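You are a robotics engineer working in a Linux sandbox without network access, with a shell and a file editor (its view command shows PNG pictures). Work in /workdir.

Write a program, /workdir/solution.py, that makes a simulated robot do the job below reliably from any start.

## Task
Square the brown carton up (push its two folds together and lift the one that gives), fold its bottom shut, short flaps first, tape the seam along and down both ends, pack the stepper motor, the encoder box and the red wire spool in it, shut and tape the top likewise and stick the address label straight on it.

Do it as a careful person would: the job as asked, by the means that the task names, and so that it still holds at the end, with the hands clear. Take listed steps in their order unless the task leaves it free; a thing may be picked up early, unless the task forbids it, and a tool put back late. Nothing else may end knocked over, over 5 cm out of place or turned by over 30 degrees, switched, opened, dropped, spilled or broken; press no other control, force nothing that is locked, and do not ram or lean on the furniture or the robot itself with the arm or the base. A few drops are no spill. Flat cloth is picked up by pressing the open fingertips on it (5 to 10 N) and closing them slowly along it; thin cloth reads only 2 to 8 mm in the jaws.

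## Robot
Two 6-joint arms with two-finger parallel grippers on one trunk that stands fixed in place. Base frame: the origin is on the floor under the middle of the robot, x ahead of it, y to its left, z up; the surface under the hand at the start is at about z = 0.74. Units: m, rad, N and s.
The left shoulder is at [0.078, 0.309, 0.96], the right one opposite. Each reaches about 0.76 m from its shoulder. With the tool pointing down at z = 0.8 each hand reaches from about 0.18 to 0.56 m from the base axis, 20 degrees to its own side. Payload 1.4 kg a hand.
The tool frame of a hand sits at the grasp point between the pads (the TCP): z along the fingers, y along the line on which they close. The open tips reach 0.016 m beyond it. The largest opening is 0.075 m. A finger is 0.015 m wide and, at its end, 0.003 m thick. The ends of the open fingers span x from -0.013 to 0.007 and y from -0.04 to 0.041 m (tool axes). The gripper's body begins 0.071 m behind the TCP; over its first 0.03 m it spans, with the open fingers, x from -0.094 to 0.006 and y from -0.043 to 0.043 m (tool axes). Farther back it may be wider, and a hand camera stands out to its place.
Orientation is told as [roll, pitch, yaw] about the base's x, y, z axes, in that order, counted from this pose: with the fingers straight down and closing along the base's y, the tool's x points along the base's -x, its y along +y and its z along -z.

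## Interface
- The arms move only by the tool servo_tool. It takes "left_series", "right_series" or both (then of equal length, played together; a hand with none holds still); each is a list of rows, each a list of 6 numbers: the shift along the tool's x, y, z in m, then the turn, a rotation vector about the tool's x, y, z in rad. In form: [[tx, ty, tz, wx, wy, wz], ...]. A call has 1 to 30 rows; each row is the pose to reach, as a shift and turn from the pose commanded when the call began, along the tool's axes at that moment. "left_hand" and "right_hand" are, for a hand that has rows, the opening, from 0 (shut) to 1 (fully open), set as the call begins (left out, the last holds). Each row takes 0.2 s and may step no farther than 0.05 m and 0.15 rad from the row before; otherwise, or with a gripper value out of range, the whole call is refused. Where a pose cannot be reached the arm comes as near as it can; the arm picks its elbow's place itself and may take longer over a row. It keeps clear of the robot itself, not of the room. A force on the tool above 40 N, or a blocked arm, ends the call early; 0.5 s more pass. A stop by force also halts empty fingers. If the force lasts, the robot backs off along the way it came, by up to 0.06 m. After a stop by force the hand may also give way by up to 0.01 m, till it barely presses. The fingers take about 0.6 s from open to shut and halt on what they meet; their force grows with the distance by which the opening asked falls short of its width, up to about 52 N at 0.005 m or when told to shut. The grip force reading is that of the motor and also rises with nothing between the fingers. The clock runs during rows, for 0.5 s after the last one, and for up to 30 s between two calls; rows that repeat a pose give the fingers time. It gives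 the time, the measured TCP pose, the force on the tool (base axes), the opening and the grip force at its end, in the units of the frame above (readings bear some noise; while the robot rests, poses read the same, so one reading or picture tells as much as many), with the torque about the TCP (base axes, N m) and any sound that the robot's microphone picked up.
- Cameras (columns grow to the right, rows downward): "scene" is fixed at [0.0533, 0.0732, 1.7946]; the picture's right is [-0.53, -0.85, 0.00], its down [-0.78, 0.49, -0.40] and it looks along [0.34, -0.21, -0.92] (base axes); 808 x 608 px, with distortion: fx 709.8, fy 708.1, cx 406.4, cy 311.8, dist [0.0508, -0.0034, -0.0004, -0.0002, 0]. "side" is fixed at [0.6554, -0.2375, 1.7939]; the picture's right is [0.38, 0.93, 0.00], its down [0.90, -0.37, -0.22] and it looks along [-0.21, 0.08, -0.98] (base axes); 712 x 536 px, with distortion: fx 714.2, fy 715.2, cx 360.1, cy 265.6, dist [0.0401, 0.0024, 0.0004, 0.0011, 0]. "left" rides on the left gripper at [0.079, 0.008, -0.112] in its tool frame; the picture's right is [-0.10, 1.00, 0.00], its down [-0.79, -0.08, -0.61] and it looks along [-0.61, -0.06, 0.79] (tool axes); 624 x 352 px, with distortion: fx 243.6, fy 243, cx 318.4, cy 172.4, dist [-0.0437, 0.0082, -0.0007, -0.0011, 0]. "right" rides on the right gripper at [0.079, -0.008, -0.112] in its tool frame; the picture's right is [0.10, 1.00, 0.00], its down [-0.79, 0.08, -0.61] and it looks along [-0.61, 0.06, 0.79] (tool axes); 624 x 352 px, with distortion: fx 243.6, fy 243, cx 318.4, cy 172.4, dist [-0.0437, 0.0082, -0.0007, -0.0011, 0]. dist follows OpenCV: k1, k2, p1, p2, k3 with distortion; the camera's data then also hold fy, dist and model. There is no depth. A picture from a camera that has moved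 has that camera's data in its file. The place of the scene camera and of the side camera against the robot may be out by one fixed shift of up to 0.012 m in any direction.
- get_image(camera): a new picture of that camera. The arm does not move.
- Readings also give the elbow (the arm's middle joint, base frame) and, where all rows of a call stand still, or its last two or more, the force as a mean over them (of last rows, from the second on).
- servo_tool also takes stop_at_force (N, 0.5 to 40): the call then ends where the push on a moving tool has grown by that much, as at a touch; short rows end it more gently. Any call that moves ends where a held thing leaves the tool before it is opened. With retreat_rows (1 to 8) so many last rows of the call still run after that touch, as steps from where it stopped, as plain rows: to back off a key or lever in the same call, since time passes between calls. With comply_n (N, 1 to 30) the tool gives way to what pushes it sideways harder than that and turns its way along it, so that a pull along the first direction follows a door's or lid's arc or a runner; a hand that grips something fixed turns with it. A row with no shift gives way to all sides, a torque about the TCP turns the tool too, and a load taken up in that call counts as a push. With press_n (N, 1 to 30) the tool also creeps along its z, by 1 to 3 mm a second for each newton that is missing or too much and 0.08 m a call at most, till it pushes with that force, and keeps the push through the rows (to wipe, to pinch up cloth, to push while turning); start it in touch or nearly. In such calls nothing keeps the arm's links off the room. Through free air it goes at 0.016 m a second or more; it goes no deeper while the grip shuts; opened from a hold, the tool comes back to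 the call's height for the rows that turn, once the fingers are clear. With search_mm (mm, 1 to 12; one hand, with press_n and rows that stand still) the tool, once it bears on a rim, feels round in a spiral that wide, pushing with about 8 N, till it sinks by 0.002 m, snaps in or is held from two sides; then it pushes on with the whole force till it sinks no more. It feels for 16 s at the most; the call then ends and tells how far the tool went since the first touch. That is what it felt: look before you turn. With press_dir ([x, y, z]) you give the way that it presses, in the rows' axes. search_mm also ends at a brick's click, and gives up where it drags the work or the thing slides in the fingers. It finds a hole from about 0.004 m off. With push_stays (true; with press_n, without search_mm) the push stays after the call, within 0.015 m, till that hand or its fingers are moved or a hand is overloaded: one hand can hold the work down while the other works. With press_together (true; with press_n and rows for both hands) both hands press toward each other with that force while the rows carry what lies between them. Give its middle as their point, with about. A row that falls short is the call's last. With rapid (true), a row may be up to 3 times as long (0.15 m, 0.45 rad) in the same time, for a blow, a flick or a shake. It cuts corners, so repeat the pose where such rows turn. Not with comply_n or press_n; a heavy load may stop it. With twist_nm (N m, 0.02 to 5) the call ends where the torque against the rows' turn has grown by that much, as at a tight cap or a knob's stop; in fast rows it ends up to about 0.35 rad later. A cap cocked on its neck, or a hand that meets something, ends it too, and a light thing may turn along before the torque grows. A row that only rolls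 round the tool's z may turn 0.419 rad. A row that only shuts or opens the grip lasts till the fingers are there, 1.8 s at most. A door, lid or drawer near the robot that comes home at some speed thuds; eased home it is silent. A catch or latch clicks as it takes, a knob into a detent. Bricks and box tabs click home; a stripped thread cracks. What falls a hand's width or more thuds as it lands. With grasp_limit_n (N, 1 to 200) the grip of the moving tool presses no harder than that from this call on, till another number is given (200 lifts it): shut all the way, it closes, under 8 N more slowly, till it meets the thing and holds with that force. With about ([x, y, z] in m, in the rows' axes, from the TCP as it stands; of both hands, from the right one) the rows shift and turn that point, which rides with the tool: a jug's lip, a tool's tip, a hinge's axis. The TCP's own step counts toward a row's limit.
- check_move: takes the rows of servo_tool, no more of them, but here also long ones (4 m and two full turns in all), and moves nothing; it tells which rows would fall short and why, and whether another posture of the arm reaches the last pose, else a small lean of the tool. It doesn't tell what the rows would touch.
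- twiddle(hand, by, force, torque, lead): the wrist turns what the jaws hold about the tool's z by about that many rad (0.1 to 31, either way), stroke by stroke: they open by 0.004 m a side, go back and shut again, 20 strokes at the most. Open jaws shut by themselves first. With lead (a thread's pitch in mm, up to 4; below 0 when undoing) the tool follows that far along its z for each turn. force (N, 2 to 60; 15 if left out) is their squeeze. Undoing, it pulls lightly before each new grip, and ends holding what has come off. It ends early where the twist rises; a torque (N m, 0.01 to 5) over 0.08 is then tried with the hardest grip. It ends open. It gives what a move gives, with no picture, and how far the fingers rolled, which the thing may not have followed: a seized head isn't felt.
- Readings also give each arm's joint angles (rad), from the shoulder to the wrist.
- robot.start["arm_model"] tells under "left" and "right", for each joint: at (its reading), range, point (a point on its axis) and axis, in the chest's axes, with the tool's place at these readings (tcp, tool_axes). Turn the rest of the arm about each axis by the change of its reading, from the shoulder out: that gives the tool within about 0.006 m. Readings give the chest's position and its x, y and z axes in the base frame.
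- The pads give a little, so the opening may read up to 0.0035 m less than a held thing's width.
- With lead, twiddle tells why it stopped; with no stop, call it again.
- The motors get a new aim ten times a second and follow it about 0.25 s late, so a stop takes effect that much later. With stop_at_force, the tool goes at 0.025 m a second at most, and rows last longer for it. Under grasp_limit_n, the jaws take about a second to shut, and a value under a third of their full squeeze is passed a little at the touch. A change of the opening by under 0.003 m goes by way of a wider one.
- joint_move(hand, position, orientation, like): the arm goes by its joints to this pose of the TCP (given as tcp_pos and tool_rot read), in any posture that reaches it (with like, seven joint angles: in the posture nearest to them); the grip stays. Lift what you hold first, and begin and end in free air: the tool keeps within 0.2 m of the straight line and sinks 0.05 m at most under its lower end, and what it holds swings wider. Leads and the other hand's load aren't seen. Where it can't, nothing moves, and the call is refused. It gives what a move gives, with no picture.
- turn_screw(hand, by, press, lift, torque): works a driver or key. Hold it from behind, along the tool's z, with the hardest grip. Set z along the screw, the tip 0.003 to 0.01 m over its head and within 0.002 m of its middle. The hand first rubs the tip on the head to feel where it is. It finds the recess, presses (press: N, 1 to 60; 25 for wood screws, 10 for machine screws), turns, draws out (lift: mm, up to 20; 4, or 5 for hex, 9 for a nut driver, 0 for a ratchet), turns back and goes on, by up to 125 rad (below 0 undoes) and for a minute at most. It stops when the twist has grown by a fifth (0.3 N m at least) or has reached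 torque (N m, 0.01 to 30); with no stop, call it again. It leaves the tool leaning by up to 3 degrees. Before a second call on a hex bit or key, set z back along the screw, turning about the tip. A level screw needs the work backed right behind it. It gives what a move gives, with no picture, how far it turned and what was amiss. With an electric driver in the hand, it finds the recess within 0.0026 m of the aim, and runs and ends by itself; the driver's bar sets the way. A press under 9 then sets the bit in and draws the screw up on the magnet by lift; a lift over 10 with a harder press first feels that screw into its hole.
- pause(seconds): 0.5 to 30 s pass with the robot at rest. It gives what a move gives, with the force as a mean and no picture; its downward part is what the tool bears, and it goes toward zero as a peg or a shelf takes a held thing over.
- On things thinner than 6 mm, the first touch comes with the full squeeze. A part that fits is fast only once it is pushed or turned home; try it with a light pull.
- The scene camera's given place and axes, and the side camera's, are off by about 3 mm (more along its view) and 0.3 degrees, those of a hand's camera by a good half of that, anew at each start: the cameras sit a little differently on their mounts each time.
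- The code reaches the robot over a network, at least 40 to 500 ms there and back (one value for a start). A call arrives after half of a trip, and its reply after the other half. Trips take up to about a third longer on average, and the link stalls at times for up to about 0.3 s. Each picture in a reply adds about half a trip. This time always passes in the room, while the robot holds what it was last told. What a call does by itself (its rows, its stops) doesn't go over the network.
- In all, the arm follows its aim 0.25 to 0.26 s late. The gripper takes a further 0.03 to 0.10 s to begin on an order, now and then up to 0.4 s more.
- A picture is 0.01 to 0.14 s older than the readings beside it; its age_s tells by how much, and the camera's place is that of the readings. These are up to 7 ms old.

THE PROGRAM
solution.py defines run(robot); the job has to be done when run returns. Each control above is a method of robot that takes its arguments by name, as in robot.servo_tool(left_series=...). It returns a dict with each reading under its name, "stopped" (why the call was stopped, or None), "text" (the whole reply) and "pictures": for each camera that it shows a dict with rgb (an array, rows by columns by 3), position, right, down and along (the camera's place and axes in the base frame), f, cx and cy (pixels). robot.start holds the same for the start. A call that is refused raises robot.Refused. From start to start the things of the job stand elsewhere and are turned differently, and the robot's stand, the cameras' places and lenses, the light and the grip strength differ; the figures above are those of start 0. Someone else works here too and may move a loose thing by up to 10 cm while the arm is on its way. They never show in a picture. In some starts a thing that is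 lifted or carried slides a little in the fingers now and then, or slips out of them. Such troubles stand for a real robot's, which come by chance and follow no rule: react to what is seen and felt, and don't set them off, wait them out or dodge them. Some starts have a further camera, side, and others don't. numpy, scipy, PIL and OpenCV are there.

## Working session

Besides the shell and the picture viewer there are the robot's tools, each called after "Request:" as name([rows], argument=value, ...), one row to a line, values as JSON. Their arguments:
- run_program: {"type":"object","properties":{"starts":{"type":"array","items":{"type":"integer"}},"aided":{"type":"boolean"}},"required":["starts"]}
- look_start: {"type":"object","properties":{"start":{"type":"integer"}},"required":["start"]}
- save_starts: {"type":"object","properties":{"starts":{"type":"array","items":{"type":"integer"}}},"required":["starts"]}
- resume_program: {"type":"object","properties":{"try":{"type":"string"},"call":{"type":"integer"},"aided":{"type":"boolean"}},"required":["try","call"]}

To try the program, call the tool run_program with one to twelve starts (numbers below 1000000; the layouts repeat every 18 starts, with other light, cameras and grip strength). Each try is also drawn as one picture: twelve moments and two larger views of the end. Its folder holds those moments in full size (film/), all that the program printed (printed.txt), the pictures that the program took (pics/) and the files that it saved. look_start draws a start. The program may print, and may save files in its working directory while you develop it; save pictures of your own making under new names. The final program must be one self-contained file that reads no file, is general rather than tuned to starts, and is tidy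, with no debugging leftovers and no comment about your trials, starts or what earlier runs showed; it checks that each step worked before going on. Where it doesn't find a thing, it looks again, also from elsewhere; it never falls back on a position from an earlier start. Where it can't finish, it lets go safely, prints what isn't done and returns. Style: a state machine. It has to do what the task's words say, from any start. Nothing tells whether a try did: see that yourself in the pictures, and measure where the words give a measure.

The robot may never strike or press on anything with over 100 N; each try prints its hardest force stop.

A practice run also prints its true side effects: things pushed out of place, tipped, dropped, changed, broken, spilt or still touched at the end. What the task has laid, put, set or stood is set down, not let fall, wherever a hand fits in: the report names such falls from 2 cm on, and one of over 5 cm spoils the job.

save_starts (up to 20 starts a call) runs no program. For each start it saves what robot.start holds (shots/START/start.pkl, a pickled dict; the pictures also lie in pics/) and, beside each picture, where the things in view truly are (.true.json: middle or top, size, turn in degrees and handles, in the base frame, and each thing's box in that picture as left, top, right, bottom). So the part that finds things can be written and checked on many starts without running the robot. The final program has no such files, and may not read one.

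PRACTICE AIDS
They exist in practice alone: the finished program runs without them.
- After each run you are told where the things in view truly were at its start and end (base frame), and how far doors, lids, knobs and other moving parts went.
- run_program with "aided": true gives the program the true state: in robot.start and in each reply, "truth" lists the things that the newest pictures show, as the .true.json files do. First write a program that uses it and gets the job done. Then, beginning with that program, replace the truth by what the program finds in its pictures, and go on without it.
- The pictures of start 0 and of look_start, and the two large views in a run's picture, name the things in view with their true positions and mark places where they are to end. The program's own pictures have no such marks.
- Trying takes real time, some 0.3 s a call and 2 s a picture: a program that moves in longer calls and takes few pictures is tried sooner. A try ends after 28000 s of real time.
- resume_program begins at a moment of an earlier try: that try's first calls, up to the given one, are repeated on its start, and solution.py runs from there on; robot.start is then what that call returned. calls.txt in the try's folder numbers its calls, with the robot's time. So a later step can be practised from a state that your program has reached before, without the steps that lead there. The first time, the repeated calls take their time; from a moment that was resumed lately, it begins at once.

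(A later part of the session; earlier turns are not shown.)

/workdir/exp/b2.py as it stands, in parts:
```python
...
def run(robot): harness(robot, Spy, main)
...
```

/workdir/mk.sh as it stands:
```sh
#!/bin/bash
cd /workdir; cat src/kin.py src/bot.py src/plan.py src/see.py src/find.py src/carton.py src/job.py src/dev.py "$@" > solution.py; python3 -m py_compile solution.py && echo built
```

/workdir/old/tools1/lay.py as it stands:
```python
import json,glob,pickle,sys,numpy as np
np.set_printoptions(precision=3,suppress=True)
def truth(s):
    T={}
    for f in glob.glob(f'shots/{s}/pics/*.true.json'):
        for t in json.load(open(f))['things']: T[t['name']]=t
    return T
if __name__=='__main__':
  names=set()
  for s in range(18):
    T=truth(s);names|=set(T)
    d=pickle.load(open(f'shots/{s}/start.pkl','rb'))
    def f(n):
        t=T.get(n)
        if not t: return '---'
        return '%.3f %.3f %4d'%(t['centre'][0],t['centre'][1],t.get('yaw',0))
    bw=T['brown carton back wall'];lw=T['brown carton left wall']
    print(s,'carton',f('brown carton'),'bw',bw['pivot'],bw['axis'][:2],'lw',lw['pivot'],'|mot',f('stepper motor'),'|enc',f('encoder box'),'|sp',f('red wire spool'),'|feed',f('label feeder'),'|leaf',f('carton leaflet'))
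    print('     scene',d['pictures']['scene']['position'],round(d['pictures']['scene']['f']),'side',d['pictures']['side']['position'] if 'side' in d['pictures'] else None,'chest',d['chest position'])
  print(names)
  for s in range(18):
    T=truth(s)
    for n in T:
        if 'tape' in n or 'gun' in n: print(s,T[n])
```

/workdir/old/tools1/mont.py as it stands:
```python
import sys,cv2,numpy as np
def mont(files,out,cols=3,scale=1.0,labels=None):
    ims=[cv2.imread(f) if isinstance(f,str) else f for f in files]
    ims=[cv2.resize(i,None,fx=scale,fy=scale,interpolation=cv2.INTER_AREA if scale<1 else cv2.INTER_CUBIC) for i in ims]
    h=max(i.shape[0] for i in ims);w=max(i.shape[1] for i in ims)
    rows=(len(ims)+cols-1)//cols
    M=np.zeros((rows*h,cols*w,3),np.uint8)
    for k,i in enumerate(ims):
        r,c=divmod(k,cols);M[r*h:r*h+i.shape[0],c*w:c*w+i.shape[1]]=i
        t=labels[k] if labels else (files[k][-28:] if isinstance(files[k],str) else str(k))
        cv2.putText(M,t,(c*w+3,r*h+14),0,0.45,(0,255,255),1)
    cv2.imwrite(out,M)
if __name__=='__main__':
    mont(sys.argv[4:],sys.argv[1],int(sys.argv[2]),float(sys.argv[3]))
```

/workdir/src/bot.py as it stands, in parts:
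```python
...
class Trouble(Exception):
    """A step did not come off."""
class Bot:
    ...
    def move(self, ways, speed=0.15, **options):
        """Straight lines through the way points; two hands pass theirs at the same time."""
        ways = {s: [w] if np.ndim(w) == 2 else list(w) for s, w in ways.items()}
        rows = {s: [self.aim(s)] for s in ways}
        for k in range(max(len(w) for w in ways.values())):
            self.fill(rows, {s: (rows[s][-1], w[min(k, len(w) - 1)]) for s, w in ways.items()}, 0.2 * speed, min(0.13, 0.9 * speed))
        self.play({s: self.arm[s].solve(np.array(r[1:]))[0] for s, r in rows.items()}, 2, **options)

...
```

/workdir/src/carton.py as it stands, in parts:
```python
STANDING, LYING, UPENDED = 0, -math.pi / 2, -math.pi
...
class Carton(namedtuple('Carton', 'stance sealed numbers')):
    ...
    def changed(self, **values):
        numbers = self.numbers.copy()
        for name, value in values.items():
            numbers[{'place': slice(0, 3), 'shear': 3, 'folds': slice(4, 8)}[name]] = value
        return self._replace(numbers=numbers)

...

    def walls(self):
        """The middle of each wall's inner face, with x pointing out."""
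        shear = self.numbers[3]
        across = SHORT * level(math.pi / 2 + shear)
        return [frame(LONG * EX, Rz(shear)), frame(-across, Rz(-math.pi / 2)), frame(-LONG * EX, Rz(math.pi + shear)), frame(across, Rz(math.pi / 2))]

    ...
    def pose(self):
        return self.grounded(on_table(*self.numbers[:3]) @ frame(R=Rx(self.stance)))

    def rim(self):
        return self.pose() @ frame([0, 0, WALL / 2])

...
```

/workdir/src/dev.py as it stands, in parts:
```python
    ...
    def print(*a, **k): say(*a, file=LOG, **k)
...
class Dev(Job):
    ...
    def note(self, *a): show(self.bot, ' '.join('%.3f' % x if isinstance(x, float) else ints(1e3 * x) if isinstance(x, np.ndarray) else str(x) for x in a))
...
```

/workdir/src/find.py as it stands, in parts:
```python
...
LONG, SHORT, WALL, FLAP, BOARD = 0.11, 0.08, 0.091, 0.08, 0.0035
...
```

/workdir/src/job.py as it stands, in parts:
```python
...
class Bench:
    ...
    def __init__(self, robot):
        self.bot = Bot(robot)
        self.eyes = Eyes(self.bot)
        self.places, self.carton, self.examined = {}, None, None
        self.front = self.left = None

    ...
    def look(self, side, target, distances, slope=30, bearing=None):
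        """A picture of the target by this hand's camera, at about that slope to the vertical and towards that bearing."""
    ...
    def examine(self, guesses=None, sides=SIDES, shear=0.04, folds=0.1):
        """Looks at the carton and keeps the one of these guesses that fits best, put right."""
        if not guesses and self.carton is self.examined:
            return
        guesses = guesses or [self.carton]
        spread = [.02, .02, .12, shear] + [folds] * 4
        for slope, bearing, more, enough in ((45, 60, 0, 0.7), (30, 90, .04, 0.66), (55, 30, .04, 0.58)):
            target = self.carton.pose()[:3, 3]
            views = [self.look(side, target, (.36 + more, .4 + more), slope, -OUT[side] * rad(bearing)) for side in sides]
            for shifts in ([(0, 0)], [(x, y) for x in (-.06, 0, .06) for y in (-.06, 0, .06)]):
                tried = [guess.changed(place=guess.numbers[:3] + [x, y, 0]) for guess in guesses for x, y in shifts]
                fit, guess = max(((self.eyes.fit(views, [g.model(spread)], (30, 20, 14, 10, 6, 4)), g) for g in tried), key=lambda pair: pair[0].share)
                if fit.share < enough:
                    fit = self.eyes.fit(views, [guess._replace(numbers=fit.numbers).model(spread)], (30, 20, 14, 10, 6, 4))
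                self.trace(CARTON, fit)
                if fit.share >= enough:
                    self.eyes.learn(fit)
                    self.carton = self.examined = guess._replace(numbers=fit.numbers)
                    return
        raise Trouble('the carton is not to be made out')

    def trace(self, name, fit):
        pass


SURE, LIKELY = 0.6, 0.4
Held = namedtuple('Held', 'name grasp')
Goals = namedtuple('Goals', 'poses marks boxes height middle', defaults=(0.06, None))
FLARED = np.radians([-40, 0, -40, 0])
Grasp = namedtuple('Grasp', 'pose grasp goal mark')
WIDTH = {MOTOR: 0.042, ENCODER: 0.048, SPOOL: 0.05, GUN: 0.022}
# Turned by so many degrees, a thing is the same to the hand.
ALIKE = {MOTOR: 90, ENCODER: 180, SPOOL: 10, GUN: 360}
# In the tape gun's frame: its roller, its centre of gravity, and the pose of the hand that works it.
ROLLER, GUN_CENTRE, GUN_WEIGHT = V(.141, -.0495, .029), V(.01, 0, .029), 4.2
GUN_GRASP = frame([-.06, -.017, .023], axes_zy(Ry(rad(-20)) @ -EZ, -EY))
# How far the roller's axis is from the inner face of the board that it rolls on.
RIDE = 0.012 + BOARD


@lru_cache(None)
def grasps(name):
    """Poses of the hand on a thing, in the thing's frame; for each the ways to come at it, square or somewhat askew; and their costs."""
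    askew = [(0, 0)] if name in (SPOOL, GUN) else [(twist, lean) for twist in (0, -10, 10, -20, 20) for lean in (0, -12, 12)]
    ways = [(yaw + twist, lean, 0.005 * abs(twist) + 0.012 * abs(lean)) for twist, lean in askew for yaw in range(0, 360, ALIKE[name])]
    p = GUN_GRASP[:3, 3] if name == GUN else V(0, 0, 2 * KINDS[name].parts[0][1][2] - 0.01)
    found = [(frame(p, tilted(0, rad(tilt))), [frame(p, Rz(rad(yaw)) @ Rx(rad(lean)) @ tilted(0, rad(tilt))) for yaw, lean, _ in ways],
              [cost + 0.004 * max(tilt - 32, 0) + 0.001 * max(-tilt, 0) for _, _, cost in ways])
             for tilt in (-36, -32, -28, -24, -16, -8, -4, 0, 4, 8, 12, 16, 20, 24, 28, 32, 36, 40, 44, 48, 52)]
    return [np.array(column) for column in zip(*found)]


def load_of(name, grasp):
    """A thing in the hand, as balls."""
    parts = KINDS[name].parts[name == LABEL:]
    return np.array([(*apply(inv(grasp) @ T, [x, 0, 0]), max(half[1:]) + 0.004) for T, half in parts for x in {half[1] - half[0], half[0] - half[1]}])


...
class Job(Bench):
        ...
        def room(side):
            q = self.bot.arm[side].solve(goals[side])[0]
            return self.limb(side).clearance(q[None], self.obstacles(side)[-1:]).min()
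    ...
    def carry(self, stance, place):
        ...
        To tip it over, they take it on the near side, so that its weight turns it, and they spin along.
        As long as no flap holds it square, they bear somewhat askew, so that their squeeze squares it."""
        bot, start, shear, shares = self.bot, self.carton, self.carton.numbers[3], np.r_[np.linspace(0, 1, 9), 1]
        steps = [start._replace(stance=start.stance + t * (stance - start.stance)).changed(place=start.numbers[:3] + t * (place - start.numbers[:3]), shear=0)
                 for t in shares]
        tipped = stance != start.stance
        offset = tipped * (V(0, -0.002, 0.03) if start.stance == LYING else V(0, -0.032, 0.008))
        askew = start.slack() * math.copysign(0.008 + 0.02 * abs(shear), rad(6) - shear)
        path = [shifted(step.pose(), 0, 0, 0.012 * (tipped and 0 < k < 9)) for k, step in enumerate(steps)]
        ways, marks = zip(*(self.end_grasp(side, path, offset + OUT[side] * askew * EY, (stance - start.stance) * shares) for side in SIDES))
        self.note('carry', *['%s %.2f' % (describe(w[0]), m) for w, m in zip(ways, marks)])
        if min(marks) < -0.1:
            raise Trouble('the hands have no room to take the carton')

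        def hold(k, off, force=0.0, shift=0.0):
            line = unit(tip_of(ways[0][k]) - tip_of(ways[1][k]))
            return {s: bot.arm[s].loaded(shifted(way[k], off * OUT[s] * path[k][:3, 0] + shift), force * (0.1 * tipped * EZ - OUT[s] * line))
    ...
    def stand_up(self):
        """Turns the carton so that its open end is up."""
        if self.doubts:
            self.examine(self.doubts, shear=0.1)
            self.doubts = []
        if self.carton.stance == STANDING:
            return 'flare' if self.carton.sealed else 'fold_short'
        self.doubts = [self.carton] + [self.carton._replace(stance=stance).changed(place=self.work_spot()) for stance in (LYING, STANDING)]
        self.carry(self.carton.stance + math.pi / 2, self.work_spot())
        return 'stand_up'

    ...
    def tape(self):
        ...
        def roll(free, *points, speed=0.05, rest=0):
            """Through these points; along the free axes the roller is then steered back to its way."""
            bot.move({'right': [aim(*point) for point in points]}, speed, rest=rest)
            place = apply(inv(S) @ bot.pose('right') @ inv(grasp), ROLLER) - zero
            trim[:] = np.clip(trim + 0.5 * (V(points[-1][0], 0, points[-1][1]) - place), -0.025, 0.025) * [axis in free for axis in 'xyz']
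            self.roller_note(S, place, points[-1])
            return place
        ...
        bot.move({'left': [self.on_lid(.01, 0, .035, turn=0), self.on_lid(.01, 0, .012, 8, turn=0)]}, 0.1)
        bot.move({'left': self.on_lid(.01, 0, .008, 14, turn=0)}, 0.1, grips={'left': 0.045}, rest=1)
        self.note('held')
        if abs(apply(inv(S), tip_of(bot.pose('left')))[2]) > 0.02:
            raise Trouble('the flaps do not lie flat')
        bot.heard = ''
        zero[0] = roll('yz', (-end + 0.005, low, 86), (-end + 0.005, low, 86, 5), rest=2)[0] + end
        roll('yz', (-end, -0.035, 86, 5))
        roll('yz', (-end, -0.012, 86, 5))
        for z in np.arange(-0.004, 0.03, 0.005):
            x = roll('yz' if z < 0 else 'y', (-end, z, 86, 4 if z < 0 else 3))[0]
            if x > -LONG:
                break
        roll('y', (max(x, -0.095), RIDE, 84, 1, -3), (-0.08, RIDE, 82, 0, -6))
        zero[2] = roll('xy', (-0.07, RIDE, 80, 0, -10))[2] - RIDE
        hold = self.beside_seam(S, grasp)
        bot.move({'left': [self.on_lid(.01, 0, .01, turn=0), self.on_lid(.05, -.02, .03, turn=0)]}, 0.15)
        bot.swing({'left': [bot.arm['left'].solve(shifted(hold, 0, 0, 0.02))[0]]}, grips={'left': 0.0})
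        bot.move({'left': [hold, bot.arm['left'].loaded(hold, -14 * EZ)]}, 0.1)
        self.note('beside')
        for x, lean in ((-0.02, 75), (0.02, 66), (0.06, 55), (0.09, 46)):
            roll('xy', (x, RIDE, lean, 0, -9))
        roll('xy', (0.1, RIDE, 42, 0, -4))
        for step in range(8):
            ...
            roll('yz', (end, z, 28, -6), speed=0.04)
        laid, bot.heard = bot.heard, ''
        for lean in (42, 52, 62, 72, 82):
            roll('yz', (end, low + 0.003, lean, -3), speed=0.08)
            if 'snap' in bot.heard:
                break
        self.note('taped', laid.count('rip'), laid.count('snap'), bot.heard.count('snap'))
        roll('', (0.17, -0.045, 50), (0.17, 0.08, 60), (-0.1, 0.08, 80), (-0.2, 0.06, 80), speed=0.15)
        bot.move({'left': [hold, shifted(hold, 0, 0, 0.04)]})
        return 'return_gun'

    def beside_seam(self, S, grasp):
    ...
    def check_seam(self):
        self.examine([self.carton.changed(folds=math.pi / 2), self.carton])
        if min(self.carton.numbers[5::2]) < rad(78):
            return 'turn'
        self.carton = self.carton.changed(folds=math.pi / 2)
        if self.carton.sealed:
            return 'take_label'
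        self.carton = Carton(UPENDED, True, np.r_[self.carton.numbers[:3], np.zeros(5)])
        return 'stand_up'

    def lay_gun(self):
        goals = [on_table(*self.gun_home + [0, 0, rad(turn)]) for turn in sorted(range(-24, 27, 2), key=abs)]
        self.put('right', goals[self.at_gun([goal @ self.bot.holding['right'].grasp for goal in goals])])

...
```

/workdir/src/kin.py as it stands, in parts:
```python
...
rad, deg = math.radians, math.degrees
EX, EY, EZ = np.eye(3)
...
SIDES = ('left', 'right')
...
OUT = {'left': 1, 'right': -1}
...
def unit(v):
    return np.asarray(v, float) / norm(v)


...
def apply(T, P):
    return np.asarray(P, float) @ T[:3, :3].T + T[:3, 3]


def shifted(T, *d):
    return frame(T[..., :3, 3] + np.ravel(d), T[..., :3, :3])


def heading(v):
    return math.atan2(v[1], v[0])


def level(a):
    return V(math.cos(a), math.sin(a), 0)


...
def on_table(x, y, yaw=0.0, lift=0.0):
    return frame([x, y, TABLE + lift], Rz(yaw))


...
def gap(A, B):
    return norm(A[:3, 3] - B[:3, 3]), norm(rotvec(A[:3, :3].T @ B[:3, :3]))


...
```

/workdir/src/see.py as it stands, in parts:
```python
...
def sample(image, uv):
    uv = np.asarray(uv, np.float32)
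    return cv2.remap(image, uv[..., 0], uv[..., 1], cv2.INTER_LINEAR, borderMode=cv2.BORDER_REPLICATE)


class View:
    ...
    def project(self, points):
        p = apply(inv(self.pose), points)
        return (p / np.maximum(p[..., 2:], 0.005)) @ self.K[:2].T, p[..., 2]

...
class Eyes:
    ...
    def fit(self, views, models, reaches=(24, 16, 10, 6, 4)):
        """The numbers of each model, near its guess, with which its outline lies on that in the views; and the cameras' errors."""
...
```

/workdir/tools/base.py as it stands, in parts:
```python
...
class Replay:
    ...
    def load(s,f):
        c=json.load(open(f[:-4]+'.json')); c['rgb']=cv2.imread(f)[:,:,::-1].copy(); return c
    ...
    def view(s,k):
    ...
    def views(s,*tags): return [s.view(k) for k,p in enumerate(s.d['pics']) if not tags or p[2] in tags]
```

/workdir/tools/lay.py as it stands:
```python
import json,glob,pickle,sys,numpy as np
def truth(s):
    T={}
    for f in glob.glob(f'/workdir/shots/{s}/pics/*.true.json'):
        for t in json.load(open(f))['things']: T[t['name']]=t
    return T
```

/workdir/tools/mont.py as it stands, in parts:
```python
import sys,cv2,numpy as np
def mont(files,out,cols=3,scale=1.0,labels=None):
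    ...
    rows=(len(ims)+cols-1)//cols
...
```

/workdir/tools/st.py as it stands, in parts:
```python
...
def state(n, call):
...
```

```bash
cd /workdir && sed -n 1,60p src/see.py && sed -n 94,133p src/see.py && grep -n "like_card" -A6 src/find.py | head -30; python3 - <<'E'
import pickle,glob
for r in ('044_start10','046_start3','044_start3'):
    s=pickle.load(open('runs/%s/state.pkl'%r,'rb')); f=sorted(glob.glob('runs/%s/pics/*.png'%r))
    print(r,len(f),len(s['pics']))
    off=len(f)-len(s['pics'])
    print([(f[i+off].split('/')[-1],p[0],p[2]) for i,p in enumerate(s['pics']) if p[2] in('check_seam','stand_up','flare')][-16:])
E
```

```text
CARD_COLOUR = 0.21, 0.29


@lru_cache(None)
def edges(*half):
    return V(*[np.roll([t, a, b], k) for k in range(3) for t in np.linspace(-1, 1, 2 + int(half[k] / 0.02)) for a in (-1, 1) for b in (-1, 1)]) * half


def solid(T, *half):
    """Points along the edges of a box."""
    return apply(T, edges(*half))


def solids(boxes):
    return [solid(inv(where), *half) for where, half in boxes]


def drum(T, radius, half):
    """Points on the rims of a cylinder that stands along z."""
    a = np.linspace(0, 2 * math.pi, 25)[1:]
    return apply(T, [(radius * math.cos(t), radius * math.sin(t), z) for t in a for z in (-half, half)])


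def own_hand(opening):
    """Fingers and body of the hand in its tool frame."""
    blade = [(.008, .017, .004), (-.009, .017, .004), (-.046, -.027, .014), (-.096, -.047, .024), (-.096, -.06, .024), (.008, -.06, .024)]
    fingers = [np.array([(x, s * (opening / 2 + y), z) for x, z, thick in blade for y in (-.001, thick)]) for s in (-1, 1)]
    return fingers + [solid(frame([-.044, 0, -.069]), .052, .058, .014)]


def sample(image, uv):
    uv = np.asarray(uv, np.float32)
    return cv2.remap(image, uv[..., 0], uv[..., 1], cv2.INTER_LINEAR, borderMode=cv2.BORDER_REPLICATE)


class View:
    """A picture without its distortion, and what the robot itself hides in it."""

    def __init__(self, camera, picture, angles=None):
        self.camera, self.angles = camera, angles
        self.K = np.array([[picture['f'], 0, picture['cx']], [0, picture.get('fy', picture['f']), picture['cy']], [0, 0, 1]])
        dist = np.array(picture.get('dist', np.zeros(5)), float)
        self.rgb = cv2.undistort(picture['rgb'], self.K, dist)
        self.hidden = (cv2.undistort(np.full(self.rgb.shape[:2], 255, np.uint8), self.K, dist) < 250).astype(np.float32)
        self.hidden[[0, -1]] = self.hidden[:, [0, -1]] = 1
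        self.pose = self.told = frame(picture['position'], np.array([picture['right'], picture['down'], picture['along']]).T)
        log = np.log(cv2.GaussianBlur(self.rgb.astype(np.float32), (0, 0), 0.6) + 4)
        self.colour = np.dstack([log[..., 0] - log[..., 1], log[..., 1] - log[..., 2], log.mean(2)])
        self.balance(np.zeros(2))

    def balance(self, cast):
        """Redness, warmth and shade (against the table's), without the camera's colour cast."""
        self.red = self.colour[..., 0] - cast[0]
        self.warm = self.red + self.colour[..., 1] - cast[1]
        table = (abs(self.warm - 0.13) < 0.05) & (self.hidden == 0)
        self.shade = (np.percentile(self.colour[..., 2][table], 70) if table.sum() > 2000 else 5.1) - self.colour[..., 2]

    def project(self, points):
    def outline(self, parts, spacing=5):
        """Places on the outline of the parts: as blends (i, j, t) of their points, with pixels and outward normals."""
        mask, found, first = self.mask(parts).astype(np.float32), [], 0
        for part in parts:
            order, uv = self.hull(part)
            if len(uv) >= 3:
                side = np.roll(uv, -1, 0) - uv
                length = np.maximum(np.linalg.norm(side, axis=1), 1e-6)
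                ends = np.cumsum(length)
                along = np.arange(spacing / 2, ends[-1], spacing)
                k = np.searchsorted(ends, along)
                t = 1 - (ends[k] - along) / length[k]
                i, j = order[k], np.roll(order, -1)[k]
                depth = self.project(part)[1]
                blend = t * depth[i] / (t * depth[i] + (1 - t) * depth[j])
                found.append(np.c_[first + i, first + j, blend, uv[k] + t[:, None] * side[k], side[k, ::-1] * [1, -1] / length[k, None]])
            first += len(part)
        found = np.concatenate(found + [np.zeros((0, 7))])
        if len(found):
            beyond = (found[:, 3:5] + 2.5 * found[:, 5:])[None]
            found = found[(sample(mask, beyond)[0] < 0.3) & (sample(self.hidden, found[None, :, 3:5])[0] == 0)]
        return found

    def borders(self, places, likeness, reach):
        """How far outwards from each place the thing really ends, and how plainly (0 to 1)."""
        width = max(3, reach // 4)
        steps = np.arange(-reach - width, reach + width + 1)
        uv = places[:, None, 3:5] + steps[:, None] * places[:, None, 5:]
        like, hidden = sample(likeness, uv), sample(self.hidden, uv)
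        slope = np.arange(-width, width + 1)
        kernel = (-np.sign(slope) * (width + 1 - abs(slope))).astype(np.float32)[None]
        step = cv2.filter2D(like, -1, kernel / kernel.clip(0).sum())[:, width:-width]
        step *= cv2.blur(hidden, (2 * width + 1, 1))[:, width:-width] < 0.01
        offsets = steps[width:-width]
        best = (step * (1 - 0.4 * (offsets / reach) ** 2)).argmax(1).clip(1, 2 * reach - 1)
        before, peak, after = (step[np.arange(len(step)), best + k] for k in (-1, 0, 1))
        fine = np.clip(0.5 * (after - before) / np.maximum(2 * peak - before - after, 1e-3), -1, 1)
        return offsets[best] + fine, np.clip(2.5 * (peak - 0.2), 0, 1)


3:def like_card(view):
4-    return np.clip(view.warm / 0.45, -0.5, 2.2) - 3 * np.clip(2 * view.red - view.warm - 0.15, 0, 0.3)
5-
6-
7-def like_brown(view):
8-    return np.clip(1.6 - abs(view.warm - 0.52) / 0.15, 0, 1) * (view.red < 0.42)
9-
--
142:LIKENESS = {FLAT: like_card, GUN: like_red, LABEL: like_paper, ENCODER: like_thing, SPOOL: like_thing, MOTOR: like_thing}
143-
144-
145-def model_of(name, place, spread=0.012):
146-    return Model(lambda p: outline_of(name, p), LIKENESS[name], place, [spread, spread, 0.3 if name in ITEMS else 0.08])
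147-
148-
044_start10 48 44
[('113_left.png', 91, 'stand_up'), ('115_right.png', 93, 'stand_up'), ('220_left.png', 185, 'check_seam'), ('222_right.png', 187, 'check_seam'), ('231_left.png', 195, 'stand_up'), ('233_right.png', 197, 'stand_up'), ('242_left.png', 205, 'stand_up'), ('244_right.png', 207, 'stand_up'), ('252_left.png', 214, 'flare'), ('254_right.png', 216, 'flare'), ('260_left.png', 222, 'flare'), ('262_right.png', 224, 'flare'), ('271_left.png', 232, 'flare'), ('273_right.png', 234, 'flare'), ('280_left.png', 240, 'flare'), ('282_right.png', 242, 'flare')]
046_start3 72 68
[('267_left.png', 230, 'stand_up'), ('269_right.png', 232, 'stand_up'), ('278_left.png', 240, 'flare'), ('280_right.png', 242, 'flare'), ('287_left.png', 248, 'flare'), ('289_right.png', 250, 'flare'), ('291_left.png', 252, 'flare'), ('293_right.png', 254, 'flare'), ('295_left.png', 256, 'flare'), ('297_right.png', 258, 'flare'), ('303_left.png', 263, 'flare'), ('305_right.png', 265, 'flare'), ('307_left.png', 267, 'flare'), ('309_right.png', 269, 'flare'), ('312_left.png', 271, 'flare'), ('314_right.png', 273, 'flare')]
044_start3 58 54
[('263_left.png', 225, 'flare'), ('265_right.png', 227, 'flare'), ('267_left.png', 229, 'flare'), ('269_right.png', 231, 'flare'), ('275_left.png', 236, 'flare'), ('277_right.png', 238, 'flare'), ('279_left.png', 240, 'flare'), ('281_right.png', 242, 'flare'), ('284_left.png', 244, 'flare'), ('286_right.png', 246, 'flare'), ('291_left.png', 251, 'flare'), ('293_right.png', 253, 'flare'), ('296_left.png', 255, 'flare'), ('298_right.png', 257, 'flare'), ('300_left.png', 259, 'flare'), ('302_right.png', 261, 'flare')]
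```

```bash
cd /workdir && P=runs/044_start10/pics; python3 tools/mont.py v/a.png 2 0.9 $P/220_left.png $P/222_right.png $P/231_left.png $P/233_right.png $P/242_left.png $P/244_right.png runs/046_start3/pics/267_left.png runs/046_start3/pics/269_right.png
```

```text
(no output)
```

View /workdir/v/a.png

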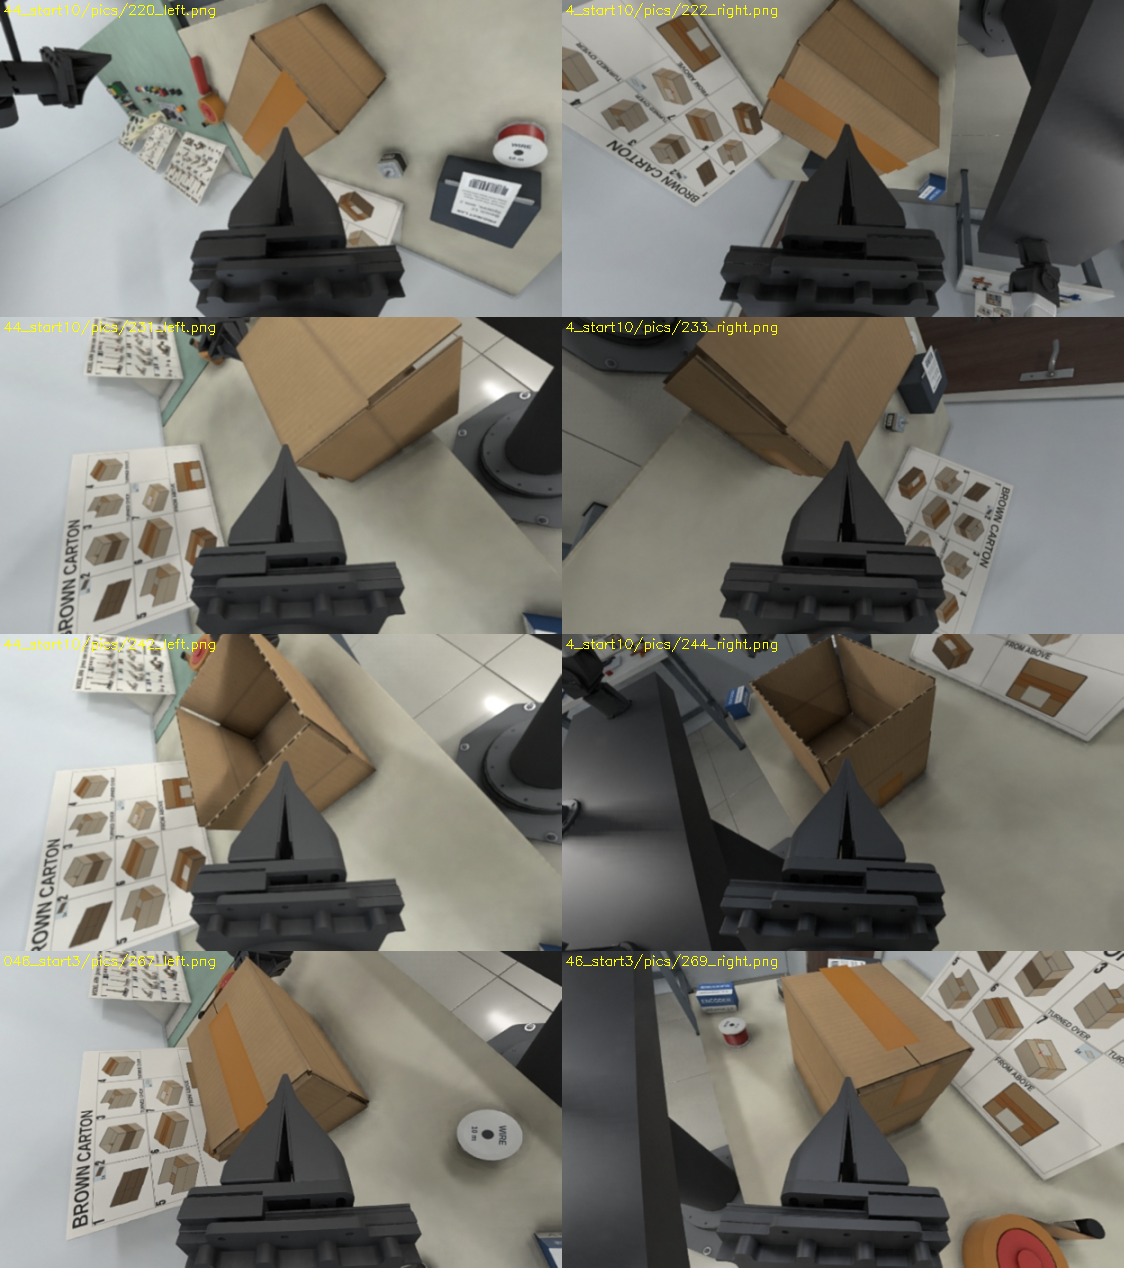

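```bash
cd /workdir && for s in 3 5; do echo "-- $s"; grep -n "roll aim\|taped\|snap" runs/046_start$s/log.txt | cut -d'|' -f1 | cut -d: -f2- | cut -c1-110 | head -34; done
```

```text
-- 3
#165 roll aim -156,-55 lean 86 at -156,3,-57 F -6,-5,-2 err 4,3,-4 
#169 roll aim -120,-55 lean 86 at -125,-2,-52 F -4,1,-5 err -1,6,-3 
#170 roll aim -126,-35 lean 86 at -126,1,-36 F -2,1,-6 err -1,5,-3 rip
#171 roll aim -126,-12 lean 86 at -126,2,-13 F -1,2,-7 err -2,6,-3 
#172 roll aim -126,-4 lean 86 at -126,1,-7 F -10,-6,0 err -2,6,-3 rip
#173 roll aim -126,1 lean 86 at -128,0,-1 F -1,1,-7 err 0,6,-4 
#174 roll aim -126,6 lean 86 at -127,0,3 F -3,1,-6 err -1,6,-4 
#175 roll aim -126,11 lean 86 at -119,-4,13 F -2,1,-4 err 0,6,-4 
#176 roll aim -126,16 lean 86 at -113,-4,17 F -2,0,-3 err 0,5,-3 
#177 roll aim -126,21 lean 86 at -86,5,18 F 4,5,-8 err 2,5,-3 
#178 roll aim -80,16 lean 82 at -73,1,17 F -3,-2,6 err 3,4,-2 rip snap
#179 roll aim -70,16 lean 80 at -71,2,15 F -2,-4,10 err 1,4,0 
#183 roll aim -20,16 lean 75 at -30,-1,16 F -3,-3,9 err 0,5,-1 rip
#184 roll aim 20,16 lean 66 at 17,0,17 F -1,-2,6 err 0,6,-1 rip
#185 roll aim 60,16 lean 55 at 58,3,17 F -4,2,3 err -1,6,-2 rip
#186 roll aim 90,16 lean 46 at 85,6,18 F -1,-4,7 err -2,6,-3 rip
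#187 roll aim 100,16 lean 42 at 99,1,19 F -2,1,-2 err -1,7,-3 rip
#188 roll aim 108,16 lean 36 at 126,-7,6 F -3,1,-7 err 0,6,-5 
#189 roll aim 112,14 lean 36 at 125,-5,0 F 3,-3,-3 err 1,7,-5 
#190 roll aim 126,-12 lean 28 at 120,4,-7 F 6,1,-3 err 2,6,-4 rip
#191 roll aim 126,-26 lean 28 at 120,2,-23 F 4,1,-4 err 1,6,-4 rip
#192 roll aim 126,-41 lean 28 at 120,2,-39 F 6,1,-2 err 2,6,-3 rip
#193 roll aim 126,-55 lean 28 at 121,1,-54 F 7,0,-2 err 1,7,-4 
#194 roll aim 126,-52 lean 42 at 120,-2,-55 F 4,-1,-8 err 1,6,-5 
#195 NOTE heard: snap
#195 roll aim 126,-52 lean 52 at 119,-3,-54 F 3,-2,0 err 3,6,-5 snap
#195 taped 12 1 1 
#196 roll aim -200,60 lean 80 at -199,-3,58 F 9,7,-14 err 2,4,-5 
-- 5
#165 roll aim -156,-55 lean 86 at -155,0,-59 F -6,-4,-2 err -1,-5,-6 
#169 roll aim -120,-55 lean 86 at -123,1,-55 F -7,0,-2 err -5,-3,-4 
#170 roll aim -126,-35 lean 86 at -125,1,-39 F -4,-1,-6 err -4,-3,-4 rip
#171 roll aim -126,-12 lean 86 at -125,2,-13 F -4,0,-6 err -4,-4,-3 rip
#172 roll aim -126,-4 lean 86 at -126,0,-4 F -3,-1,-7 err -4,-5,-4 rip
#173 roll aim -126,1 lean 86 at -128,-2,1 F -3,0,-6 err -2,-4,-5 
#174 roll aim -126,6 lean 86 at -128,-1,3 F -2,0,-6 err -3,-4,-4 
#175 roll aim -126,11 lean 86 at -125,-1,9 F -3,1,-5 err -2,-4,-5 
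#176 roll aim -126,16 lean 86 at -117,-2,16 F -3,0,-4 err -2,-4,-3 rip
#177 roll aim -126,21 lean 86 at -94,2,19 F -3,-2,-1 err -1,-4,-5 
#178 roll aim -80,16 lean 82 at -78,0,18 F -4,0,7 err 0,-5,-3 rip
#179 roll aim -70,16 lean 80 at -74,2,16 F -2,0,7 err -2,-5,0 rip
#183 roll aim -20,16 lean 75 at -28,-1,17 F -4,-2,2 err -3,-5,-3 rip
#184 roll aim 20,16 lean 66 at 20,1,16 F -1,-1,6 err -4,-4,-1 rip
#185 roll aim 60,16 lean 55 at 58,4,15 F -1,-1,5 err -4,-4,-1 rip
#186 roll aim 90,16 lean 46 at 86,2,16 F -2,1,3 err -6,-3,-2 rip
#187 roll aim 100,16 lean 42 at 101,0,17 F -2,1,0 err -5,-4,-3 rip
#188 roll aim 108,16 lean 36 at 120,-6,11 F 0,0,-3 err -3,-5,-4 
#189 roll aim 112,14 lean 36 at 125,-6,2 F 3,-2,-4 err -2,-4,-4 
#190 roll aim 116,12 lean 36 at 125,-3,-5 F 3,-1,-3 err -2,-5,-4 
#191 roll aim 126,-12 lean 28 at 119,8,-11 F 4,1,-3 err 0,-7,-2 rip
#192 roll aim 126,-26 lean 28 at 119,5,-22 F 5,1,0 err -1,-7,-1 rip
#193 roll aim 126,-41 lean 28 at 119,2,-36 F 5,1,-2 err -1,-6,-3 rip
#194 roll aim 126,-55 lean 28 at 120,1,-53 F 5,1,-3 err -1,-7,-2 
#195 roll aim 126,-52 lean 42 at 120,0,-55 F 3,-1,-9 err -1,-5,-5 
#196 NOTE heard: snap
#196 roll aim 126,-52 lean 52 at 119,-3,-54 F 7,-5,-4 err 0,-5,-5 snap
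#196 taped 15 0 1 
#197 roll aim -200,60 lean 80 at -199,-5,57 F 8,6,-12 err 1,-5,-4 
```

```bash
cd /workdir && python3 - <<'E'
import cv2, numpy as np
def st(f,pts):
    im=cv2.imread(f)[...,::-1].astype(float); lg=np.log(cv2.GaussianBlur(im,(0,0),1.5)+4)
    print(f[5:],' '.join('%s r%.2f w%.2f s%.2f|'%(n,lg[y,x,0]-lg[y,x,1],lg[y,x,0]-lg[y,x,2],lg[y,x].mean()) for n,(x,y) in pts.items()))
k=lambda x,y,c,r:(int((x-562*c)/.9),int((y-317*r)/.9))
P='runs/044_start10/pics/'
st(P+'220_left.png',dict(tape=k(275,110,0,0),top=k(250,90,0,0),side=k(330,60,0,0),table=k(430,90,0,0)))
st(P+'231_left.png',dict(top=k(330,360,0,1),end=k(400,420,0,1),shadow=k(445,405,0,1)))
st(P+'242_left.png',dict(dark=k(235,680,0,2),lit=k(215,760,0,2),floor=k(275,745,0,2),out=k(330,760,0,2)))
st(P+'244_right.png',dict(dark=k(800,700,1,2),lit=k(880,680,1,2),tape=k(890,785,1,2),out=k(880,745,1,2)))
P='runs/046_start3/pics/'
st(P+'269_right.png',dict(tape=k(870,1010,1,3),top=k(830,1030,1,3),etape=k(920,1085,1,3),end=k(890,1110,1,3)))
st(P+'267_left.png',dict(tape=k(235,1080,0,3),top=k(270,1050,0,3)))
E
sed -n 134,178p src/see.py; sed -n 223,248p src/see.py; ls runs/046_start5/pics | tail -30 | tr '\n' ' '; python3 -c "
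import pickle;s=pickle.load(open('runs/046_start5/state.pkl','rb'));print([p for p in s['pics'] if p[2] in ('check_seam','tape')])"
```

```text
044_start10/pics/220_left.png tape r0.36 w0.96 s4.61| top r0.18 w0.48 s4.75| side r0.21 w0.56 s4.67| table r0.01 w0.10 s5.12|
044_start10/pics/231_left.png top r0.16 w0.43 s4.87| end r0.21 w0.53 s4.56| shadow r0.20 w0.54 s4.20|
044_start10/pics/242_left.png dark r0.22 w0.56 s4.29| lit r0.19 w0.49 s4.87| floor r0.19 w0.49 s4.36| out r0.20 w0.51 s4.64|
044_start10/pics/244_right.png dark r0.26 w0.66 s3.75| lit r0.19 w0.48 s4.53| tape r0.37 w1.03 s3.92| out r0.19 w0.56 s4.06|
046_start3/pics/269_right.png tape r0.38 w1.01 s4.63| top r0.18 w0.48 s4.84| etape r0.28 w0.67 s4.40| end r0.20 w0.55 s4.29|
046_start3/pics/267_left.png tape r0.36 w0.96 s4.60| top r0.18 w0.47 s4.79|
class Eyes:
    """The cameras, and what has been learnt of their errors: for each the flaws of its arm, then its own shift and turn."""
    CAMERAS = ('left', 'right', 'scene', 'side')
    ON_HAND = np.r_[np.radians([.8, 1.1, 1.1, 1.5, 1.8, 2, .6, .9, 1]), .005, .003, .005, rad(.6), [.002] * 3, [.0035] * 3]
    FIXED = np.r_[[1e-4] * FLAWS, [.008] * 3, [.005] * 3]
    SLACK = np.radians([.13, .22, .1, .2, .32, .25])
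    EACH, ALL = FLAWS + 6, 4 * (FLAWS + 6)

    def __init__(self, bot):
        self.bot = bot
        self.fixed = [c for c in ('scene', 'side') if c in bot.robot.start['pictures']]
        self.errors = np.zeros(self.ALL)
        self.doubt = np.diag(np.r_[self.ON_HAND, self.ON_HAND, self.FIXED, self.FIXED] ** 2)
        self.cast = {camera: np.zeros(2) for camera in self.CAMERAS}
        self.mount = {side: inv(bot.reading(side)) @ View(side, bot.robot.start['pictures'][side]).told for side in SIDES}

    def slot(self, camera):
        return self.EACH * self.CAMERAS.index(camera) + np.arange(self.EACH)

    def shoot(self, camera):
        bot = self.bot
        picture = bot.robot.get_image(camera=camera)['pictures'][camera]
        view = View(camera, picture, bot.read_angles(camera) if camera in SIDES else None)
        if camera in SIDES:
            view.hide([apply(bot.reading(camera), part) for part in own_hand(bot.opening(camera))])
        else:
            view.hide(solids(TRUNK[:1]))
        view.balance(self.cast[camera])
        view.pose = self.place(view, np.r_[self.errors[self.slot(camera)], np.zeros(6)])
        for side in SIDES:
            if side != camera:
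                arm, q = bot.arm[side], bot.angles(side)
                shoulder, elbow = arm.joints(q)[:2]
                view.hide_balls(*Limb(arm, bot.opening(side)).body(q))
                view.hide_balls(np.linspace(shoulder - .08 * EZ, elbow, 9), [.045] * 9)
        return view

    def place(self, view, errors):
        """Where the camera truly was, given its errors and then the play of the joints in that posture; also for a stack of such."""
        pose, shift, turn, slack = view.told, *np.split(errors[..., FLAWS:], [3, 6], -1)
        if view.angles is not None:
            arm = self.bot.arm[view.camera]
            pose = arm.pose(view.angles + errors[..., :FLAWS] @ arm.slips(view.angles).T + slack) @ inv(arm.pose(view.angles)) @ pose
        return pose @ frame(shift, Rotation.from_rotvec(turn).as_matrix())

    def learn(self, fit):
        """Keeps the errors; an arm that has just looked also keeps half of the play that its last view showed."""
        self.errors, self.doubt = fit.errors, fit.doubt
        for side in SIDES:
            self.bot.flaws[side] = self.errors[self.slot(side)][:FLAWS]
            self.bot.flaws[side][:6] += 0.5 * fit.slack.get(side, 0)

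    def balance(self, views, card):
        """Each camera's colour cast, from points that lie on cardboard."""
        for camera in {view.camera for view in views}:
            own = [view for view in views if view.camera == camera]
            seen = np.concatenate([sample(v.colour, uv)[0][sample(v.hidden, uv)[0] == 0] for v in own for uv in [v.project(card)[0][None]]])
            if len(seen) > 10:
                self.cast[camera] = np.clip(np.median(seen, 0)[:2] - CARD_COLOUR, -0.12, 0.12)
            for view in own:
                view.balance(self.cast[camera])

    def vantage(self, side, target, Rs, distance):
        """Poses of the hand from which its camera sees the target in the free band above the fingers."""
        camera = self.mount[side]
        ahead = camera[:3, 3] + distance * camera[:3, :3] @ unit(V(0, np.interp(distance, (0.22, 0.3), (-0.37, -0.2)), 1))
        return frame(target - Rs @ ahead, Rs)


Model = namedtuple('Model', 'shape likeness guess spread')
Fit = namedtuple('Fit', 'numbers share spread errors doubt slack')
274_right.json 274_right.png 282_left.json 282_left.png 284_right.json 284_right.png 291_left.json 291_left.png 293_right.json 293_right.png 295_left.json 295_left.png 297_right.json 297_right.png 300_left.json 300_left.png 302_right.json 302_right.png 307_left.json 307_left.png 309_right.json 309_right.png 311_left.json 311_left.png 314_right.json 314_right.png 316_left.json 316_left.png 318_right.json 318_right.png [(162, 'left', 'tape'), (207, 'left', 'check_seam'), (209, 'right', 'check_seam')]
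```

```bash
cd /workdir && cat > tools/pics.py <<'E'
import pickle,glob,sys,subprocess
# pics.py RUN START cols scale state[:i,j] ...
r='runs/%s_start%s'%(sys.argv[1],sys.argv[2]); s=pickle.load(open(r+'/state.pkl','rb')); f=sorted(glob.glob(r+'/pics/*.png'),key=lambda p:int(p.split('/')[-1].split('_')[0]))
f=[x for x in f if not x.split('/')[-1].startswith('000')]
out=[]
for a in sys.argv[5:]:
    st,_,idx=a.partition(':'); l=[f[i] for i,p in enumerate(s['pics']) if p[2]==st and i<len(f)]
    print(st,len(l)); out+=[l[int(i)] for i in idx.split(',')] if idx else l
subprocess.run(['python3','tools/mont.py','v/a.png',sys.argv[3],sys.argv[4]]+out)
E
python3 tools/pics.py 046 5 2 0.9 check_seam
```

```text
check_seam 2
```

View /workdir/v/a.png

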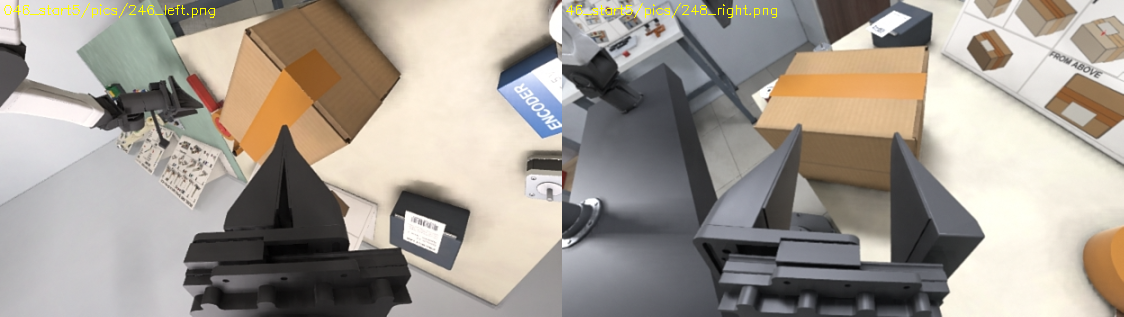

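```bash
cd /workdir && cp src/job.py old/job_046.py && python3 - <<'E'
import re
p='src/job.py'; s=open(p).read()
def rep(a,b,n=1):
    global s
    assert s.count(a)==n,(a,s.count(a)); s=s.replace(a,b)
rep("self.places, self.carton, self.examined = {}, None, None","self.places, self.carton, self.examined, self.views = {}, None, None, []")
rep("""                    self.carton = self.examined = guess._replace(numbers=fit.numbers)
                    return
        raise Trouble('the carton is not to be made out')
""","""                    self.carton = self.examined = guess._replace(numbers=fit.numbers)
                    self.views = views
                    return
        raise Trouble('the carton is not to be made out')

    def colours(self, points, normal):
        \"\"\"Which of these points on one face of the carton each of its last views shows, and their warmth and shade there.\"\"\"
        uvs = [view.project(points)[0][None] for view in self.views]
        facing = np.array([[unit(view.pose[:3, 3] - points.mean(0)) @ normal > 0.25] for view in self.views])
        hidden, warm, shade = (np.array([sample(getattr(view, name), uv)[0] for view, uv in zip(self.views, uvs)]) for name in ('hidden', 'warm', 'shade'))
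        return facing & (hidden == 0), warm, shade

    def stance_seen(self):
        \"\"\"The outline of the half sealed carton is alike in all stances; but on top there is the tape, the dark inside, or a plain wall.\"\"\"
        top = on_table(*self.carton.turned(STANDING).numbers[:3], WALL + FLAP)
        points = np.array([(x, y, 0) for x in np.linspace(-0.085, 0.085, 15) for y in np.linspace(-0.06, 0.06, 11)])
        seen, warm, shade = self.colours(apply(top, points), EZ)
        if seen.any(0).mean() < 0.6:
            raise Trouble('the top of the carton is not in view')
        light, middle, dark = np.percentile(shade[seen], (10, 50, 85))
        self.note('top', seen.any(0).mean(), (warm[seen] > TAPE_WARMTH).mean(), light, middle, dark)
        if (warm[seen & (abs(points[:, 1]) < 0.02)] > TAPE_WARMTH).mean() > 0.5 and middle < 0.75:
            return UPENDED
        return STANDING if dark - light > 0.45 or middle > 0.75 else LYING

    def seam_taped(self):
        \"\"\"Whether tape is to be seen all along the seam and down both ends.\"\"\"
        S = self.carton.rim()
        faces = [('left', [(x, 0, BOARD) for x in np.linspace(-0.1, 0.1, 21)], EZ, 15)]
        faces += [(side, [(OUT[side] * (LONG + BOARD), 0, z) for z in (-.008, -.014, -.02, -.026)], OUT[side] * EX, 55) for side in SIDES]
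        for side, points, normal, slope in faces:
            points, normal = apply(S, points), S[:3, :3] @ normal
            if not self.colours(points, normal)[0].any(0).all():
                self.views.append(self.look(side, points.mean(0), (.26, .3, .34), slope, heading(-OUT[side] * S[:3, 0])))
            seen, warm, _ = self.colours(points, normal)
            self.note('seam', side, seen.any(0).sum(), (100 * (seen * warm).max(0)).astype(int).tolist())
            if (seen.any(0) & ((seen * warm).max(0) < TAPE_WARMTH)).sum() > 1:
                return False
        return True
""")
rep("SURE, LIKELY = 0.6, 0.4\n","SURE, LIKELY = 0.6, 0.4\nTAPE_WARMTH = 0.78\n")
rep("0.012 * (tipped and 0 < k < 9))","0.027 * (tipped and 0 < k < 9))")
rep("""            self.examine(self.doubts, shear=0.1)
            self.doubts = []
""","""            self.examine(self.doubts, shear=0.1)
            if self.carton.sealed:
                self.carton = self.carton.turned(self.stance_seen())
            else:
                self.note('seen', self.carton.stance, self.carton.stance == LYING and self.stance_seen())
            self.doubts = []
""")
rep("""        roll('yz', (-end, -0.012, 86, 5))
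        for z in np.arange(-0.004, 0.03, 0.005):
            x = roll('yz' if z < 0 else 'y', (-end, z, 86, 4 if z < 0 else 3))[0]
            if x > -LONG:
                break
        roll('y', (max(x, -0.095), RIDE, 84, 1, -3), (-0.08, RIDE, 82, 0, -6))
        zero[2] = roll('xy', (-0.07, RIDE, 80, 0, -10))[2] - RIDE
""","""        roll('yz', (-end, -0.012, 86, 5))
        # Pressed against the edge, the roller would leap far over it and break the tape; so it steps over it.
        roll('xy', (-end, -0.003, 86, 5), (-end, 0, 86), (-end, RIDE + 0.012, 86))
        roll('xy', (-0.103, RIDE + 0.012, 85))
        roll('xy', (-0.103, RIDE, 84), (-0.103, RIDE, 84, 0, -7), rest=1)
        zero[2] = roll('xy', (-0.07, RIDE, 80, 0, -10))[2] - RIDE
""")
rep("""        bot.move({'left': [hold, shifted(hold, 0, 0, 0.04)]})
        return 'return_gun'
""","""        bot.move({'left': [hold, shifted(hold, 0, 0, 0.04)]})
        return 'tape' if 'snap' in laid and self.visits['tape'] < 3 else 'return_gun'
""")
rep("""        if min(self.carton.numbers[5::2]) < rad(78):
            return 'turn'
        self.carton = self.carton.changed(folds=math.pi / 2)
        if self.carton.sealed:
            return 'take_label'
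""","""        if min(self.carton.numbers[5::2]) < rad(78):
            return 'turn'
        self.carton = self.carton.changed(folds=math.pi / 2)
        if not self.seam_taped():
            if self.visits['tape'] < 3:
                return 'turn'
            print('Not done: the tape still shows a gap.')
        self.visits.clear()
        if self.carton.sealed:
            return 'take_label'
""")
open(p,'w').write(s)
p='src/carton.py'; s=open(p).read()
rep("""    def walls(self):""","""    def turned(self, stance):
        \"\"\"The half sealed carton in another stance, filling the same room.\"\"\"
        shift = FLAP / 2 * (math.sin(stance) - math.sin(self.stance)) * level(self.numbers[2] + math.pi / 2)
        return self._replace(stance=stance).changed(place=self.numbers[:3] + shift)

    def walls(self):""")
open(p,'w').write(s)
E
cat tools/sim.py | head -80
```

```text
# kinematic stand-in for the robot: checks that a script runs
_s=open('/workdir/solution.py').read()
for _m in ('the fingertips have','the carton has slipped','the near flap is not', 'the flaps do not','the %s was not gr','the %s could not be set'): _s=_s.replace("raise Trouble('"+_m,"str('"+_m)
exec(compile(_s,'/workdir/solution.py','exec'))
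import json
sys.path.insert(0,'/workdir/tools')
from lay import truth as _truth
class Sim:
    W=0
    class Refused(Exception): pass
    def __init__(s,n):
        s.start=pickle.load(open(f'/workdir/shots/{n}/start.pkl','rb')); s.start['truth']=list(_truth(n).values()); s.now=dict(s.start); s.arm={k:Arm(s.start,k) for k in SIDES}
        s.T={k:frame(s.start[k+'_tcp_pos'],Rotation.from_euler('xyz',s.start[k+'_tool_rot']).as_matrix()@R_DOWN) for k in SIDES}
        s.K={k:inv(s.T[k])@View(k,s.start['pictures'][k]).told for k in SIDES}
    def servo_tool(s,**a):
        s.now=dict(s.now); s.now['stopped']=None; s.now['text']=''
        for k in SIDES:
            if k+'_series' not in a: continue
            P=[s.T[k]]+[s.T[k]@frame(r[:3],rot(r[3:])) for r in a[k+'_series']]
            for A,B in zip(P,P[1:]):
                d,w=gap(A,B)
                if d>.05 or w>.15: raise s.Refused('step %.3f %.3f'%(d,w))
            s.T[k]=P[-1]; q=s.arm[k].solve(P[-1])[0]; j=np.zeros(7); j[Arm.JOINTS]=q*s.arm[k].sign+[0,0,0,0,math.pi/2,0]
            s.now.update({k+'_tcp_pos':P[-1][:3,3],k+'_tool_rot':Rotation.from_matrix(P[-1][:3,:3]@R_DOWN).as_euler('xyz'),k+'_joint angles':j}); n=len(P)-1
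            if k+'_hand' in a: s.now[k+'_finger_gap']=max(a[k+'_hand']*.075, Sim.W*('grasp_limit_n' in a))
        s.now['t']+=.2*n+.8; return s.now
    def get_image(s,camera):
        p=dict(s.start['pictures'][camera])
        if camera in SIDES: K=s.T[camera]@s.K[camera]; p.update(position=K[:3,3],right=K[:3,0],down=K[:3,1],along=K[:3,2])
        return dict(text='',stopped=None,pictures={camera:p})

SIM=True
def stock(eyes,views):
    T=layout(START); P={k:v for k,v in true_places(eyes.bot).items() if k!=CARTON}; x0,gy=X0[START%18],GY[START%18]
    P[LEAFLET]=V(x0+.41,gy+.3,0)
    if 'carton leaflet' in T: t=T['carton leaflet']; y=rad(t['yaw']+90); P[LEAFLET]=V(*(t['centre'][:2]-.0965*level(y)[:2]),y)
    return P,x0,gy+.79
take_stock=stock
Dev.locate=lambda s,n,v:0.0
Dev.track=lambda s,*a,**k:True
Dev.shoot=lambda s,c:None
Dev.note=lambda s,*a:print(' ',*['%.2f'%x if isinstance(x,float) else x for x in a if not isinstance(x,np.ndarray)],end=';') if any(isinstance(x,str) and '(' in x for x in a) else None
if os.path.exists('/workdir/tools/simx.py'): exec(open('/workdir/tools/simx.py').read())
if __name__=='__main__':
    for n in sys.argv[1:]:
        os.chdir('/tmp'); print('--- start',n); START=int(n); run(Sim(int(n)))
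```

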